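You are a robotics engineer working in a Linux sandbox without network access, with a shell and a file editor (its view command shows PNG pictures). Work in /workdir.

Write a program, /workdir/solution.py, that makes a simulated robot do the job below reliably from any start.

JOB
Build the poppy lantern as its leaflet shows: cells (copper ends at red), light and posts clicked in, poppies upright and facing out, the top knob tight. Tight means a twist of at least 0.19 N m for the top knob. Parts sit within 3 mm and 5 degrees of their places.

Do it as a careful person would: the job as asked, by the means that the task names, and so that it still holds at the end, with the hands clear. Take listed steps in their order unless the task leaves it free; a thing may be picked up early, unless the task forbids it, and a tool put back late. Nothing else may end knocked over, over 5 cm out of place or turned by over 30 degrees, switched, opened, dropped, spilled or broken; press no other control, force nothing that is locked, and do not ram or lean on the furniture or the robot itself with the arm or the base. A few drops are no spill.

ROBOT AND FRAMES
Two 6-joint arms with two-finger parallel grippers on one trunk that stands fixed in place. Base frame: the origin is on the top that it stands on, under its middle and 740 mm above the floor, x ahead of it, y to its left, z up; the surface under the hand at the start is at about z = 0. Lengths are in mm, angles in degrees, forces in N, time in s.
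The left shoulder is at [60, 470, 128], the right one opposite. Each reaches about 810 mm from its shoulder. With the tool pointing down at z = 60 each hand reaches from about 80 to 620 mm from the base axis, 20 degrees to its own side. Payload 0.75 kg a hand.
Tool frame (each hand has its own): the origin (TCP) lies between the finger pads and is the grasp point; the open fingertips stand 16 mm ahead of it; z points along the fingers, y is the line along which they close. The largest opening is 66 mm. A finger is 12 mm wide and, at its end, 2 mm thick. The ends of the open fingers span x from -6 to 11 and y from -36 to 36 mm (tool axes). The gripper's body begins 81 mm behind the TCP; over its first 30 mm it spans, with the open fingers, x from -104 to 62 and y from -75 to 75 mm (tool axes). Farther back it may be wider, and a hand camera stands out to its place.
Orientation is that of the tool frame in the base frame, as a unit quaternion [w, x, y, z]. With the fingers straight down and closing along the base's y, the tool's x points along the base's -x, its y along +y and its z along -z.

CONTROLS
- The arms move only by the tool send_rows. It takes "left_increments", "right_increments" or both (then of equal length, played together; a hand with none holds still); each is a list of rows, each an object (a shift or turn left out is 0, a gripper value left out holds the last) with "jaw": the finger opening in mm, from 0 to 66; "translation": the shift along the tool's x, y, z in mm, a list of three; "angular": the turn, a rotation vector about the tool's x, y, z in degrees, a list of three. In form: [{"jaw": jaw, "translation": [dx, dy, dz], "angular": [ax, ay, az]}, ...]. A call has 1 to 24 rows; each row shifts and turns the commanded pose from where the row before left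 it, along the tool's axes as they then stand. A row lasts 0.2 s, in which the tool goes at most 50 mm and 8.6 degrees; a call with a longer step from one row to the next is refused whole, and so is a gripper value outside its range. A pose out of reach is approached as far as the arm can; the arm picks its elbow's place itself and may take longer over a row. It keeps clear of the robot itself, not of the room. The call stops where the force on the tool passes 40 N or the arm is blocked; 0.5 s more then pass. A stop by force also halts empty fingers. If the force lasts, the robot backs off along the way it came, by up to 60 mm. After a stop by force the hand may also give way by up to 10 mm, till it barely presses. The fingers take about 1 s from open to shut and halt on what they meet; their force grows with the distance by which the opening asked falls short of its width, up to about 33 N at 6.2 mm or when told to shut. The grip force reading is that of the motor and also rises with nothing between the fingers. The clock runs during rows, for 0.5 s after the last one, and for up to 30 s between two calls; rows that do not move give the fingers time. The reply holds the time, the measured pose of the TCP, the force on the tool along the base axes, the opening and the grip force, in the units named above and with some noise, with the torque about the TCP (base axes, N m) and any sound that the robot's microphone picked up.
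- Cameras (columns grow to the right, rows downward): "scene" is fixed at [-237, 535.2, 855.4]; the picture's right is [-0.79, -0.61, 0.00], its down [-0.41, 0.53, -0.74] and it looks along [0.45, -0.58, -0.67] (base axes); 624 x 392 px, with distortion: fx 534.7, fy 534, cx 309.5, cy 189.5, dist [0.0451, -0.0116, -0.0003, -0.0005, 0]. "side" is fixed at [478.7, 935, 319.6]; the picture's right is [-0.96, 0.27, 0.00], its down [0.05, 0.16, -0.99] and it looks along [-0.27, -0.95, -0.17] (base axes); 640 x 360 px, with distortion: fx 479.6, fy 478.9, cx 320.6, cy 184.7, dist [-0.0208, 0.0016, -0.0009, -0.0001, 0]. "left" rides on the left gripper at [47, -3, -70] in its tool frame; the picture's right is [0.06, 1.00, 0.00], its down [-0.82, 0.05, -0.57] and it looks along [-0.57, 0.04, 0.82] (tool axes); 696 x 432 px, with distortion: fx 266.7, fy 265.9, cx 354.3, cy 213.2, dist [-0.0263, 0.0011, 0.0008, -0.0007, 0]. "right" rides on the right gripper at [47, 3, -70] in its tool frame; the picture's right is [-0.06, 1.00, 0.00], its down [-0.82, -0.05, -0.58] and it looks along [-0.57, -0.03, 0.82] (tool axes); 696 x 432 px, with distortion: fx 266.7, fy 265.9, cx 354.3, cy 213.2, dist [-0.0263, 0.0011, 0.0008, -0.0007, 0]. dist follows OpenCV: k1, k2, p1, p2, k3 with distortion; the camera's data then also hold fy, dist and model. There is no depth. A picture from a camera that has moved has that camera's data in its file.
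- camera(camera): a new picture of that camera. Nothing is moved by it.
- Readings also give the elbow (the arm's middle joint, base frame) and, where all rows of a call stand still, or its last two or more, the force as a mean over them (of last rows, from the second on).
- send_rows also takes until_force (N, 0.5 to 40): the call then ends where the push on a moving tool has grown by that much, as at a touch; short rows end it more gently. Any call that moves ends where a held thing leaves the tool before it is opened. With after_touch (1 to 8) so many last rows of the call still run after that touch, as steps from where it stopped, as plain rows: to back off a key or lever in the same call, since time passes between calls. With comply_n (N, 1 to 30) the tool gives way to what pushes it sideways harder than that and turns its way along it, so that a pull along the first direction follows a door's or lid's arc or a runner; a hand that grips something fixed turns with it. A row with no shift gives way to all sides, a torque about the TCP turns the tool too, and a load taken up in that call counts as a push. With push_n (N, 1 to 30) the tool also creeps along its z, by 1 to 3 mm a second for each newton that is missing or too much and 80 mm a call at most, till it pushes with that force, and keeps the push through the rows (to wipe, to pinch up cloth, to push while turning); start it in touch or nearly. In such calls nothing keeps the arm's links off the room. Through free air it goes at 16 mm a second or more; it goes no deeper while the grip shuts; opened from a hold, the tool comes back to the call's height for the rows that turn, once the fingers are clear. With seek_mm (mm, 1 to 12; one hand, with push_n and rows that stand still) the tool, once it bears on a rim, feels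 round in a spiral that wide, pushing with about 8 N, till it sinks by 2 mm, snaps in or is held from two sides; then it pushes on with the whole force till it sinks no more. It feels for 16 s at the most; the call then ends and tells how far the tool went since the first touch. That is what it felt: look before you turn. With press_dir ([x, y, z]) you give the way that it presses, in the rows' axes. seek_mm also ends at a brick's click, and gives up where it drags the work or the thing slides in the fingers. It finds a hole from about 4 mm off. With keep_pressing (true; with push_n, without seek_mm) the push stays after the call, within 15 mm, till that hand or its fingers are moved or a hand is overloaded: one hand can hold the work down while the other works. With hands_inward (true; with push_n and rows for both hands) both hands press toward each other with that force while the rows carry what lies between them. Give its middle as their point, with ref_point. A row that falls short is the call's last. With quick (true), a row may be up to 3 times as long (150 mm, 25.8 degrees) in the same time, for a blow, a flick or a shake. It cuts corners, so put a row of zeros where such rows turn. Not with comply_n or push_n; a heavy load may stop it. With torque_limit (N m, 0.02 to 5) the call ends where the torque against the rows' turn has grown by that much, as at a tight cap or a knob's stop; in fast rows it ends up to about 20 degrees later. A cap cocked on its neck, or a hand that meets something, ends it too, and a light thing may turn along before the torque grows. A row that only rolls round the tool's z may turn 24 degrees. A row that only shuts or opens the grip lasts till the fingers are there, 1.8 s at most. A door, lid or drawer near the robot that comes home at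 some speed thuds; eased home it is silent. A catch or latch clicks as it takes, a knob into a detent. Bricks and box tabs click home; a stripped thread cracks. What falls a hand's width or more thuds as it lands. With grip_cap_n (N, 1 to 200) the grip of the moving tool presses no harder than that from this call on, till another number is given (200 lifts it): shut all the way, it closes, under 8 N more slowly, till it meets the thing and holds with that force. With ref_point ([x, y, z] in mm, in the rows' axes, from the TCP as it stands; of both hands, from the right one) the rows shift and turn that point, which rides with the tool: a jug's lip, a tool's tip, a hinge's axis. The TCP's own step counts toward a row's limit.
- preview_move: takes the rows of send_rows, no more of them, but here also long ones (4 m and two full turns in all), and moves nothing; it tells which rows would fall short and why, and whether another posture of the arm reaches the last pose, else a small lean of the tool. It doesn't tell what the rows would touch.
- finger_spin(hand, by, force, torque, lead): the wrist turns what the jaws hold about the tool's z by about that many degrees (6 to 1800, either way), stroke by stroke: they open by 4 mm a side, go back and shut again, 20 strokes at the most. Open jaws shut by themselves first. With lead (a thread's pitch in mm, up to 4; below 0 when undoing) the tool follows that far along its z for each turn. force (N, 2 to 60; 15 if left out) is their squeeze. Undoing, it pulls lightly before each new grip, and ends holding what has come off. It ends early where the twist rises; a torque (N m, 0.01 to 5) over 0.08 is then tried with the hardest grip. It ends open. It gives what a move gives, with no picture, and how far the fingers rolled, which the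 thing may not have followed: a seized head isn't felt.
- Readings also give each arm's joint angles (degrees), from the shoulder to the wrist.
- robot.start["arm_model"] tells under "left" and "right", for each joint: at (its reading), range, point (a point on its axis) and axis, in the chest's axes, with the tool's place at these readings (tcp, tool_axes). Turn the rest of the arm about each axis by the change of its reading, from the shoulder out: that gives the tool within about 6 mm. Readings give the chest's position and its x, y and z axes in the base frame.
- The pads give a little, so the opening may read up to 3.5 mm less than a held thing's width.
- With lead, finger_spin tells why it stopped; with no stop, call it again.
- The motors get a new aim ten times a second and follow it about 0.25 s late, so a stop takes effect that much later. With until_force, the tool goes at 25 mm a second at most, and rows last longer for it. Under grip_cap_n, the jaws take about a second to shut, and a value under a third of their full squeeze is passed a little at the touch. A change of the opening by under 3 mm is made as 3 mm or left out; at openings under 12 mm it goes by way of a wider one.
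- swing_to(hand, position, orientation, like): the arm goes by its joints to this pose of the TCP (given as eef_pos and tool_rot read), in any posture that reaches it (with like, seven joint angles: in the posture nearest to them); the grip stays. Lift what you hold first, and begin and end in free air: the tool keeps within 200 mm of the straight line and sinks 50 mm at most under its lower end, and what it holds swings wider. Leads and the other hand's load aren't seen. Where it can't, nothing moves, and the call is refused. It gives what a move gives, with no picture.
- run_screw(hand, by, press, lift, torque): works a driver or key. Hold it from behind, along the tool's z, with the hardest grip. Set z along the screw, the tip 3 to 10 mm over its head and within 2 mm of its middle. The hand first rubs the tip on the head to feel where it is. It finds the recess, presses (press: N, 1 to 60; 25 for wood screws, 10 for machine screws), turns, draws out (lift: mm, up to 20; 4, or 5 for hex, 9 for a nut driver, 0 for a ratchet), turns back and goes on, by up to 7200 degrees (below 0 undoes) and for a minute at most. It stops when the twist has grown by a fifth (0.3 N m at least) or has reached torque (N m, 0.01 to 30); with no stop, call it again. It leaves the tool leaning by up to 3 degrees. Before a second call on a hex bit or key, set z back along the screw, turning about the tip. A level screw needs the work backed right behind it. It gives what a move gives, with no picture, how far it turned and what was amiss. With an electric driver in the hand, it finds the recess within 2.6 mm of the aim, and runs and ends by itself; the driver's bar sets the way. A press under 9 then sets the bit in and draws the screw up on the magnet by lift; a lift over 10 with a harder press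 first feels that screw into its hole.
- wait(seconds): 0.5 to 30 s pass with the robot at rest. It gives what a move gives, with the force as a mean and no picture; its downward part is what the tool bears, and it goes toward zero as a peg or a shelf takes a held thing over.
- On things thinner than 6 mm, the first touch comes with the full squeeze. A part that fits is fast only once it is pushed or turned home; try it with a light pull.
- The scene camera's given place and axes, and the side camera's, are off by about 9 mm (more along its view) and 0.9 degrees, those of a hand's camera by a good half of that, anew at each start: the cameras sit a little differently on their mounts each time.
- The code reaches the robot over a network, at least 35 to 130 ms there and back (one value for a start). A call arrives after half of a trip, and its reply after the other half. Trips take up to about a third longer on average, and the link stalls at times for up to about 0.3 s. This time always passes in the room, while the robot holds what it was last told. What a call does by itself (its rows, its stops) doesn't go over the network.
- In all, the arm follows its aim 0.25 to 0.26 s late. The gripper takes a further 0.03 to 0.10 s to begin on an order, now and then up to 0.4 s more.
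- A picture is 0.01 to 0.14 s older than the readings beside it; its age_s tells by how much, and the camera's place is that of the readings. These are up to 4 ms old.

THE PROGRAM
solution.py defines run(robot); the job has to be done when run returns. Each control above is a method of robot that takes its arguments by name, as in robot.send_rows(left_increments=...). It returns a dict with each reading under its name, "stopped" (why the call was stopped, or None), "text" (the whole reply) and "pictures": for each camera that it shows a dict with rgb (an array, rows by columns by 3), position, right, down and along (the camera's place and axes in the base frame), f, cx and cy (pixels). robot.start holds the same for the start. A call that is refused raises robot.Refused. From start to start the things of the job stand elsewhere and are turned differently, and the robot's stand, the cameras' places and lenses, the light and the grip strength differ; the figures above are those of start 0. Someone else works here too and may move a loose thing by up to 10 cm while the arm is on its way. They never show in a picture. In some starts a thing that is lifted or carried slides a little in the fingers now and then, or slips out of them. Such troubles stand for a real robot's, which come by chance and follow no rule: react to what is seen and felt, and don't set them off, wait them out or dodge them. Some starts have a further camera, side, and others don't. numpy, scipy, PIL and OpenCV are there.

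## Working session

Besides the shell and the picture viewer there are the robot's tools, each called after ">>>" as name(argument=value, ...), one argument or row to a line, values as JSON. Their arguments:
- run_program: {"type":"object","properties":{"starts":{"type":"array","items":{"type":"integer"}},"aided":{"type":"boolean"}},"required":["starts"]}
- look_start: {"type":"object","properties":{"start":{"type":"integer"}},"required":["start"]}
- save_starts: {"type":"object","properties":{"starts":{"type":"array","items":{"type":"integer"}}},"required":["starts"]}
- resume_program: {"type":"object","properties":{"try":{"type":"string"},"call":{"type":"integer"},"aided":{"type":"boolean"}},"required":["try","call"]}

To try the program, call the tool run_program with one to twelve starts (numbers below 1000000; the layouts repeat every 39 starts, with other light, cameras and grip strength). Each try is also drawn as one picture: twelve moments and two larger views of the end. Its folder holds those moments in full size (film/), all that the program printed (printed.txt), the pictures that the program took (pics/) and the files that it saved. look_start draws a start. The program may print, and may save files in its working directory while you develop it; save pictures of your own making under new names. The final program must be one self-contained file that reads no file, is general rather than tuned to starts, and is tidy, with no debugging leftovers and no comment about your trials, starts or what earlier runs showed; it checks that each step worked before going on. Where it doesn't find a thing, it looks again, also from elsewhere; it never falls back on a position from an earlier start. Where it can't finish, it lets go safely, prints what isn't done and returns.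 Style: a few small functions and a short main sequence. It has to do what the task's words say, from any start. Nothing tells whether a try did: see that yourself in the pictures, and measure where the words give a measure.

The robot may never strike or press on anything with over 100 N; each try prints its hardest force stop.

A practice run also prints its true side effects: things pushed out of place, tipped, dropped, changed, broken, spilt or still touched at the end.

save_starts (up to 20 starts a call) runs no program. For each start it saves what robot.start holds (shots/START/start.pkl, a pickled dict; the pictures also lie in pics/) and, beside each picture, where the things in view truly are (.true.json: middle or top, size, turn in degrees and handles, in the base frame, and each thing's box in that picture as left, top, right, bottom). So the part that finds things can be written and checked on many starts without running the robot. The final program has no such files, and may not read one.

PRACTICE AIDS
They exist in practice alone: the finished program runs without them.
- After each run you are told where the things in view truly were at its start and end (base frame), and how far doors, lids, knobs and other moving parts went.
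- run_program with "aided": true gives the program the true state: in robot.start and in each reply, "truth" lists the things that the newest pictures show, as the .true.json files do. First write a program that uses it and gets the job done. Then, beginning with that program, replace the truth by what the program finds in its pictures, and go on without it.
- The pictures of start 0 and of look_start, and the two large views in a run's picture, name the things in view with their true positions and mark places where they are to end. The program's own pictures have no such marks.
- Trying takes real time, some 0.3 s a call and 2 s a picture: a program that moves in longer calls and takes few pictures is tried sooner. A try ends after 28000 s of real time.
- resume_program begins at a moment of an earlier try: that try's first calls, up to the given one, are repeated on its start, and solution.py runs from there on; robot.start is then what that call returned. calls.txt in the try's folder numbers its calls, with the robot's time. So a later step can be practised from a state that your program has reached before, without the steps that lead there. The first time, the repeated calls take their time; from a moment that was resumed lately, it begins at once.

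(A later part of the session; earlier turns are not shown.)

View /workdir/runs/018_start3/film.png

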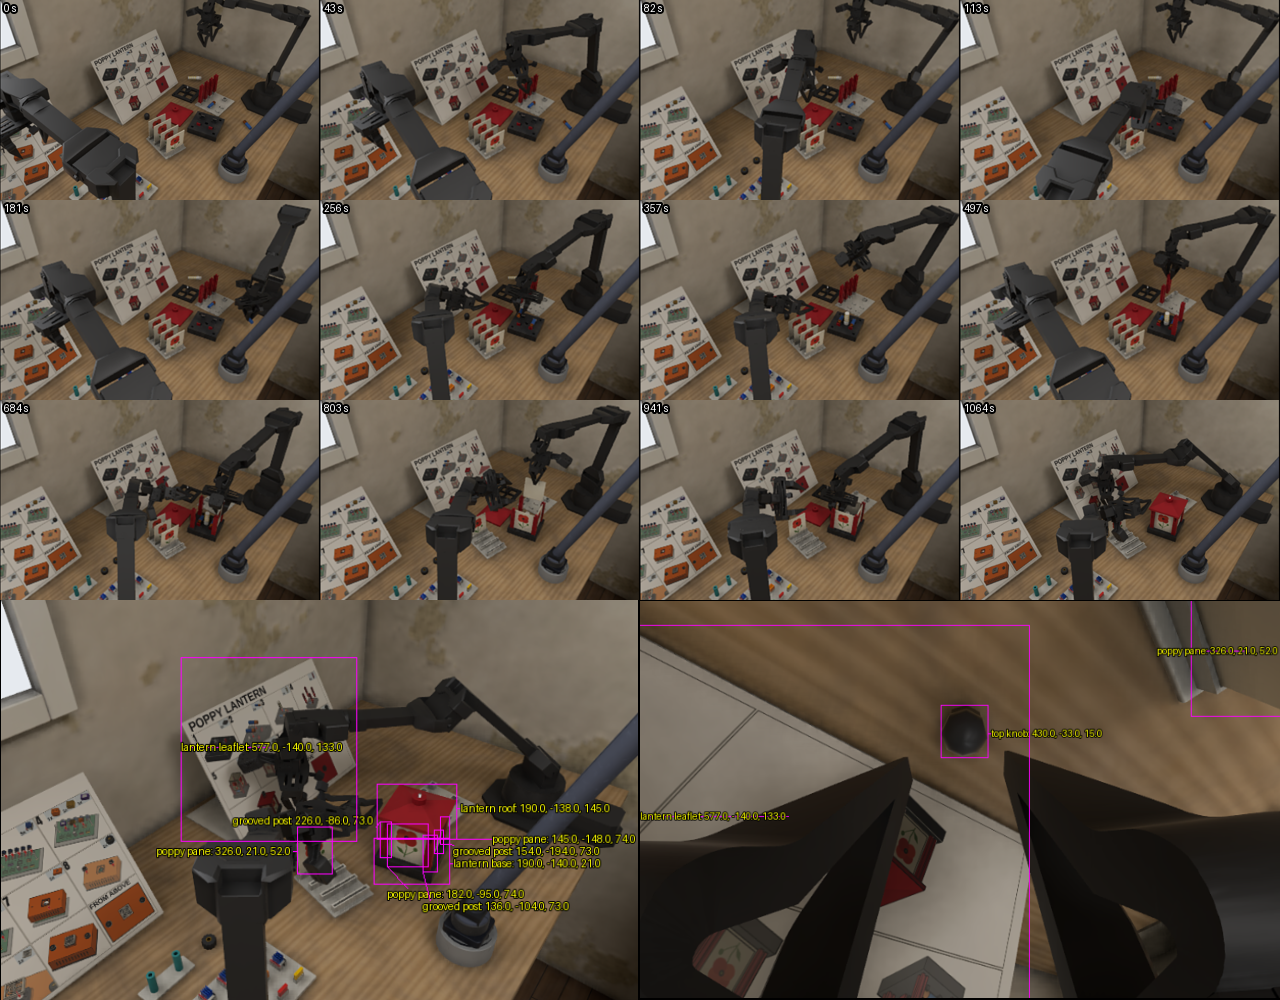

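```bash
cd /workdir && ls -la src && wc -l src/* && cat build.sh pr.sh
```

```text
total 108
drwxr-xr-x 2 agent agent 4096 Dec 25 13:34 .
drwxr-xr-x 8 agent agent 4096 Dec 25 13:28 ..
-rw-r--r-- 1 agent agent 1568 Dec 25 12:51 a_math.py
-rw-r--r-- 1 agent agent 7596 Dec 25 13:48 b_arm.py
-rw-r--r-- 1 agent agent 5435 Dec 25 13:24 c_space.py
-rw-r--r-- 1 agent agent 7323 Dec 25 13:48 d_shapes.py
-rw-r--r-- 1 agent agent 7418 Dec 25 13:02 e_vision.py
-rw-r--r-- 1 agent agent 7234 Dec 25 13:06 f_find.py
-rw-r--r-- 1 agent agent 2448 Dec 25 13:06 g_calibrate.py
-rw-r--r-- 1 agent agent 7714 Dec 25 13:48 h_bench.py
-rw-r--r-- 1 agent agent 7258 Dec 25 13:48 i_plan.py
-rw-r--r-- 1 agent agent 8569 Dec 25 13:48 j_build.py
-rw-r--r-- 1 agent agent 3053 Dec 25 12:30 x1.py
-rw-r--r-- 1 agent agent 2947 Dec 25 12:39 x2.py
-rw-r--r-- 1 agent agent 1234 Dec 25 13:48 x_dev.py
-rw-r--r-- 1 agent agent 5137 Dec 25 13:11 y3.py
-rw-r--r-- 1 agent agent 1264 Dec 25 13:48 y4.py
   73 src/a_math.py
  165 src/b_arm.py
  111 src/c_space.py
  154 src/d_shapes.py
  144 src/e_vision.py
  137 src/f_find.py
   54 src/g_calibrate.py
  148 src/h_bench.py
  133 src/i_plan.py
  177 src/j_build.py
   58 src/x1.py
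   48 src/x2.py
   20 src/x_dev.py
   65 src/y3.py
   21 src/y4.py
 1508 total
#!/bin/bash
# build.sh y3  => dev build with that main
cd /workdir; cat src/[a-w]_*.py src/x_dev.py src/$1.py > solution.py; python -c "import solution"
#!/bin/bash
# pr.sh 017_start3 : filtered, compact log
grep -v "   settle\|^ *$" /workdir/runs/$1/printed.txt | sed -e 's/; the commanded pose is now the measured one//g; s/\[ */[/g; s/  */ /g; s/ w [0-9.]* 3[0-9.]*$//; s/stopped in row 2 (\(right\|left\) hand): it sank and bears again, or is held from two sides[^[]*/SANK /' | cut -c1-${2:-150}
```

```bash
cd /workdir && cat src/a_math.py src/b_arm.py src/c_space.py
```

```text
"""Builds the poppy lantern: cells, light stick, posts, panes, top frame, roof and knob.

Lengths are in mm, angles in degrees, poses are 4x4 matrices in the base frame.
"""
import functools
import itertools

import cv2
import numpy as np
from scipy import ndimage
from scipy.optimize import least_squares
from scipy.spatial import ConvexHull
from scipy.spatial.distance import cdist
from scipy.spatial.transform import Rotation

norm = np.linalg.norm


class Trouble(Exception):
    """A step did not work."""


# ---------------------------------------------------------------- poses

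def shift(x=0., y=0., z=0.):
    T = np.eye(4)
    T[:3, 3] = x, y, z
    return T


def turn(axis, angle):
    i, j = {'x': (1, 2), 'y': (2, 0), 'z': (0, 1)}[axis]
    c, s = np.cos(np.radians(angle)), np.sin(np.radians(angle))
    T = np.eye(4)
    T[i, i], T[i, j], T[j, i], T[j, j] = c, -s, s, c
    return T


def pose(R, p):
    T = np.eye(4)
    T[:3, :3], T[:3, 3] = R, p
    return T


def inv(T):
    return pose(T[:3, :3].T, -T[:3, :3].T @ T[:3, 3])


def apply(T, points):
    return np.asarray(points, float) @ T[:3, :3].T + T[:3, 3]


def twist(v):
    """The pose of a shift and a rotation vector."""
    return pose(cv2.Rodrigues(np.radians(v[3:]))[0], v[:3])


def untwist(T):
    return np.r_[T[:3, 3], Rotation.from_matrix(T[:3, :3]).as_rotvec(degrees=True)]


def wrap(angle, period=360):
    return (angle + period / 2) % period - period / 2


def heading(v):
    return np.degrees(np.arctan2(v[1], v[0]))


DOWN = turn('y', 180)
UP = np.array([0., 0., 1.])


# ---------------------------------------------------------------- arms

SHOULDER = {'left': np.array([60., 470., 128.]), 'right': np.array([60., -470., 128.])}
MOUNT = {'left': twist([47.4, -3.2, -69.7, -28.06, -26.4, 83.64]),
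         'right': twist([47.3, 2.8, -69.2, -26.84, -28.53, 90.22])}
LOWEST = np.array([-165, -98, 22, -165, 15, -168])
HIGHEST = np.array([165, 66, 172, 165, 122, 168])
UPPER_ARM, FOREARM, HAND = np.hypot(59.55, 300), 300, 200
KINK = heading([300, 59.55])


def links(hand, q):
    """The frames of the upper arm, the forearm and the tool."""
    upper = shift(*SHOULDER[hand]) @ turn('z', q[0]) @ turn('y', q[1])
    fore = upper @ shift(59.55, 0, 300) @ turn('y', q[2]) @ turn('z', q[3])
    return upper, fore, fore @ shift(z=FOREARM) @ turn('y', q[4]) @ shift(z=HAND) @ turn('z', q[5])


def forward(hand, q):
    return links(hand, q)[2]


def inverse(hand, T):
    """The joint angles for a tool pose, elbow up and wrist bent down; stretched if it is out of reach."""
    w = T[:3, 3] - HAND * T[:3, 2] - SHOULDER[hand]
    c = np.clip((w @ w - UPPER_ARM ** 2 - FOREARM ** 2) / (2 * UPPER_ARM * FOREARM), -1, 1)
    s = np.sqrt(1 - c * c)
    waist, elbow = heading(w), heading([c, s]) + KINK
    shoulder = heading([w[2], norm(w[:2])]) - heading([UPPER_ARM + FOREARM * c, FOREARM * s]) - KINK
    M = (turn('y', -shoulder - elbow) @ turn('z', -waist) @ T)[:3, :3]
    wrist = heading(M[:2, 2]), heading([M[2, 2], norm(M[:2, 2])]), heading([-M[2, 0], M[2, 1]])
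    return np.array([waist, shoulder, elbow, *wrist])


def in_range(q):
    return (LOWEST < q).all() and (q < HIGHEST).all()


def sag(q):
    """How far the soft joints hang below their aim."""
    reach = 300 * np.sin(np.radians(q[1] + q[2])) + UPPER_ARM * np.sin(np.radians(q[1] + KINK))
    return np.array([0, .0022 * reach, .5, 0, 0, 0])


PLAY = np.array([.3, 1.3, .8, .6, .7, .5])     # a free joint rests at most this far from its aim
LAG = np.array([.15, .8, .25, .15, -.05, .2])  # how far it trails at the end of a run-up
RUN_UP = np.array([.8, 2.6, 0, 1.4, 0, 1.4])
FRICTION = np.array([0, 1.3, .5, 0, .4, 0])    # how much more it trails once it has turned back


class Arm:
    """One arm with its camera. Joint angles q are true ones: readings plus calibrated offsets."""

    def __init__(self, robot, hand):
        self.robot, self.hand = robot, hand
        self.offsets, self.mount = np.zeros(6), MOUNT[hand]
        self.load, self.lead, self.clicked, self.adrift = None, LAG, False, True
        self.note(robot.start)
        self.aim = self.reading - sag(self.reading)

    def note(self, reply):
        w, x, y, z = reply[self.hand + '_tool_rot']
        R = Rotation.from_quat([x, y, z, w]).as_matrix()
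        self.reading = inverse(self.hand, pose(R, reply[self.hand + '_eef_pos']))
        self.width, self.reply = reply[self.hand + '_width'], reply
        self.clicked |= any(sound in reply.get('heard', '') for sound in ('snap', 'click'))

    @property
    def q(self):
        return self.reading + self.offsets

    @property
    def T(self):
        return forward(self.hand, self.q)

    def solve(self, T):
        """Joint angles for T, or None if they are out of range."""
        q = inverse(self.hand, T)
        return q if in_range(q) else None

    def send(self, path, jaw=None, **options):
        """Aims at these joint angles, one row each; tells whether all rows were run."""
        for first in range(0, len(path), 24):
            rows = []
            for q in path[first:first + 24]:
                T = forward(self.hand, self.aim)
                step = untwist(inv(T) @ forward(self.hand, q - self.offsets - sag(q)))
                step = np.r_[step[:3].round(1), step[3:].round(2)]
                rows.append({'translation': step[:3].tolist(), 'angular': step[3:].tolist()})
                self.aim = inverse(self.hand, T @ twist(step))
            if jaw is not None:
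                rows[0]['jaw'] = float(np.clip(jaw, 0, 66))
            self.note(self.robot.send_rows(**{self.hand + '_increments': rows}, **options))
            if self.reply['stopped'] or 'push_n' in options:
                self.aim, self.adrift = self.reading - sag(self.reading), True
                return False
        return True

    @property
    def goal(self):
        """The joint angles that the present aim stands for."""
        return self.aim + self.offsets + sag(self.reading)

    def glide(self, way, speed=30, **options):
        """Follows joint waypoints with a soft start and stop, at about speed mm a row."""
        way = np.array([self.goal, *way])
        dense = np.vstack([np.linspace(a, b, 6)[:-1] for a, b in zip(way, way[1:])] + [way[-1]])
        tools = [forward(self.hand, q) for q in dense]
        steps = [untwist(inv(a) @ b) for a, b in zip(tools, tools[1:])]
        cost = np.cumsum([0] + [max(norm(s[:3]), 5 * norm(s[3:]), 1e-6) for s in steps]) / speed
        rows = int(cost[-1]) + 3
        pace = np.minimum(1, np.minimum(np.arange(1, rows + 1), np.arange(rows, 0, -1)) / 3)
        at = np.cumsum(pace) / pace.sum() * cost[-1]
        path = np.stack([np.interp(at, cost, joint) for joint in dense.T], 1)
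        return self.send(path, **options)

    def settle(self, T, tip, tolerance):
        """Comes down to T, again and again in the same way, till the point tip is that near its place."""
        q = inverse(self.hand, T)
        back, self.lead = inverse(self.hand, shift(z=10) @ T) - q - RUN_UP, LAG.copy()
        self.glide([q + self.lead + back], 15)
        for attempt in range(12):
            if not self.send([q + self.lead + f * back for f in (1, 1, .8, .6, .42, .27, .15, .06, 0)]):
                raise Trouble(f'the {self.hand} arm was stopped')
            miss = apply(T, tip) - apply(self.T, tip)
            log('   settle', miss, q - self.q)  #dev
            if norm(miss * (1, 1, .3)) < tolerance * (1 + .12 * attempt):
                break
            self.lead += (q - self.q) / (1.5 + attempt)

    def height(self, T):
        return self.T[2, 3] - T[2, 3]

    def plumb(self, T, height, speed=6, **options):
        """Goes straight down or up to that height over T, leading the joints by their friction."""
        start = forward(self.hand, self.goal - self.lead)[2, 3] - T[2, 3]
        way = np.array([inverse(self.hand, shift(z=z) @ T) for z in np.linspace(start, height, 7)])
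        rising = FRICTION * np.clip(way[-1] - way[0], -1, 1) if height > max(start, 5) else 0
        return self.glide(way[1:] + self.lead + rising, speed, **options)

    def rise(self, T, height):
        self.plumb(T, height, 8)
        if self.adrift:
            self.resync()

    def feel(self, force):
        """Presses down, and feels round for the hole where the load bears on a rim."""
        self.send([self.goal] * 2, push_n=force, seek_mm=3, press_dir=(-self.T[2, :3]).round(4).tolist())
        self.lead = np.zeros(6)

    def jaw(self, width, **options):
        self.send([self.goal] * 4, jaw=width, **options)

    def resync(self):
        """Sets the aim afresh, after the robot has shifted it by itself."""
        rest, self.adrift = self.reading - sag(self.reading), False
        self.aim = np.clip(self.aim, rest - PLAY, rest + PLAY)
        T = forward(self.hand, self.aim)
        x, y, z, w = Rotation.from_matrix(T[:3, :3]).as_quat().tolist()
        self.note(self.robot.swing_to(hand=self.hand, position=T[:3, 3].tolist(), orientation=[w, x, y, z]))

    def look(self):
        return View(self, self.robot.camera(camera=self.hand)['pictures'][self.hand])


# ---------------------------------------------------------------- free space

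def finger_balls():
    balls = []
    for z, count in (14, 5), (10, 5), (5, 4), (-2, 3), (-10, 3), (-20, 3), (-32, 3), (-46, 4), (-62, 3):
        back = min(15 - z, 56)
        r = 1.1 + .165 * back
        xs = np.linspace(-2 - .42 * back + r, 9.3 + .28 * back - r, count)
        balls += [(x, .095 * back + r, z, r) for x in xs]
    return np.array(balls)


FINGER_BALLS = finger_balls()
BODY_BALLS = np.array([(x, y, -90, 19) for x in (-9, 9) for y in np.linspace(-64, 64, 8)]
                      + [(52, 0, -82, 16), (35, 0, -88, 10), (0, 0, -122, 35), (-28, 0, -112, 24),
                         (0, 0, -160, 42), (0, 0, -200, 42)]
                      + [(x, y, z, 22) for x, z in ((-90, -114), (-68, -124), (-50, -130)) for y in (-9, 9)])
FOREARM_BALLS = np.array([(0, 0, z, r) for z, r in ((0, 40), (50, 28), (90, 26), (130, 26), (170, 28),
                                                    (205, 32), (240, 34))])
UPPER_BALLS = np.array([(0, 0, z, 28) for z in range(60, 301, 48)])
PLINTH_BALLS = np.array([(0, 0, -80, 80), (0, 0, -10, 70)]
                        + [(80 * np.cos(a), 80 * np.sin(a), -128, 26) for a in np.arange(16) * np.pi / 8])
POLE_BALLS = np.array([(5, 0, 20, 55), (0, 0, 65, 42)] + [(-.2 * z + 15, 0, z, 34) for z in range(100, 560, 40)])


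def placed(T, balls):
    return np.c_[apply(T, balls[:, :3]), balls[:, 3]]


def hand_balls(width):
    finger = FINGER_BALLS + [0, width / 2, 0, 0]
    return np.vstack([finger, finger * [1, -1, 1, 1], BODY_BALLS])


def ball_gap(a, b):
    return (cdist(a[:, :3], b[:, :3]) - a[:, 3:] - b[:, 3]).min()


class Space:
    """What one arm has to keep clear of: the table, the things on it and the robot itself."""

    def __init__(self, arm, things, other=None):
        self.arm = arm
        boxes = [(inv(t.T @ shift(*middle)), half) for t in things for middle, half in t.kind.boxes]
        self.turns = np.array([T[:3, :3] for T, _ in boxes]).reshape(-1, 3).T
        self.shifts = np.array([T[:3, 3] for T, _ in boxes]).ravel()
        self.halves = np.array([half for _, half in boxes]).ravel()
        self.balls = np.vstack([POLE_BALLS] + [PLINTH_BALLS + [*p, 0] for p in SHOULDER.values()])
        if other:
            upper, fore, tool = links(other.hand, other.q)
            self.balls = np.vstack([self.balls, placed(upper, UPPER_BALLS), placed(fore, FOREARM_BALLS),
                                    placed(tool, self.body(other.width, other.load))])

    @staticmethod
    def body(width, load=None):
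        """The hand and what it holds, in the tool frame."""
        return np.vstack([hand_balls(width)] + ([placed(load.grip, load.kind.balls)] if load else []))

    def gap(self, q, body):
        """The least distance from the arm with this hand to anything."""
        upper, fore, tool = links(self.arm.hand, q)
        hand, fore, upper = placed(tool, body), placed(fore, FOREARM_BALLS), placed(upper, UPPER_BALLS)
        balls = np.vstack([hand, fore, upper[3:]])
        own = ball_gap(hand, np.vstack([fore[:-1], upper])) + 14
        return min(self.clearance(balls), (balls[:, 2] - balls[:, 3]).min(), own)

    def clearance(self, balls):
        beyond = np.maximum(np.abs(balls[:, :3] @ self.turns + self.shifts) - self.halves, 0) ** 2
        boxes = np.sqrt(beyond.reshape(len(balls), -1, 3).sum(2).min(1, initial=1e6)) - balls[:, 3]
        return min(boxes.min(), ball_gap(balls, self.balls))

    def room(self, T, body):
        q = self.arm.solve(T)
        return -1 if q is None else self.gap(q, body)

    def passes(self, a, b, body, margin):
        """Whether the joint move from a to b keeps the margin; near its ends their own gaps will do."""
        steps = int(np.abs(b - a) @ [9, 9, 8, 5, 5, 2] / 15) + 2
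        first, last = self.gap(a, body), self.gap(b, body)
        for k in np.argsort(np.arange(steps) * .618 % 1):
            q = a + (b - a) * (k + .5) / steps
            need = min(margin, first - 1 + k, last - 1 + steps - 1 - k)
            if self.gap(q, body) < need:
                return False
        return True

    def raised(self, q, by):
        """q with the tool lifted, and drawn in as far as the reach demands."""
        T = forward(self.arm.hand, q)
        inward = (SHOULDER[self.arm.hand] - T[:3, 3]) * [1, 1, 0]
        lifted = (self.arm.solve(shift(*(f * inward + by * UP)) @ T) for f in (0, .05, .1, .2, .3))
        return next((p for p in lifted if p is not None), q)

    def route(self, goal, body, margin=20):
        """Joint waypoints from where the arm stands to the goal, or None."""
        start, rng = self.arm.q, np.random.default_rng(0)
        lifts = [(0, 0), (60, 60), (120, 40), (40, 120), (120, 120), (200, 200)]
        for attempt in range(150):
            up, down = lifts[attempt % len(lifts)]
            way = [self.raised(start, up), self.raised(goal, down), goal] if up else [goal]
            if attempt >= len(lifts):
                via = (start + goal) / 2 + rng.normal([0, -15, -5, 0, 0, 0], [20, 15, 20, 25, 20, 40])
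                if not in_range(via):
                    continue
                way.insert(len(way) // 2, via)
            if (all(self.gap(q, body) > margin for q in way[:-1])
                    and all(self.passes(a, b, body, margin) for a, b in zip([start] + way, way))):
                return way
        return None
```

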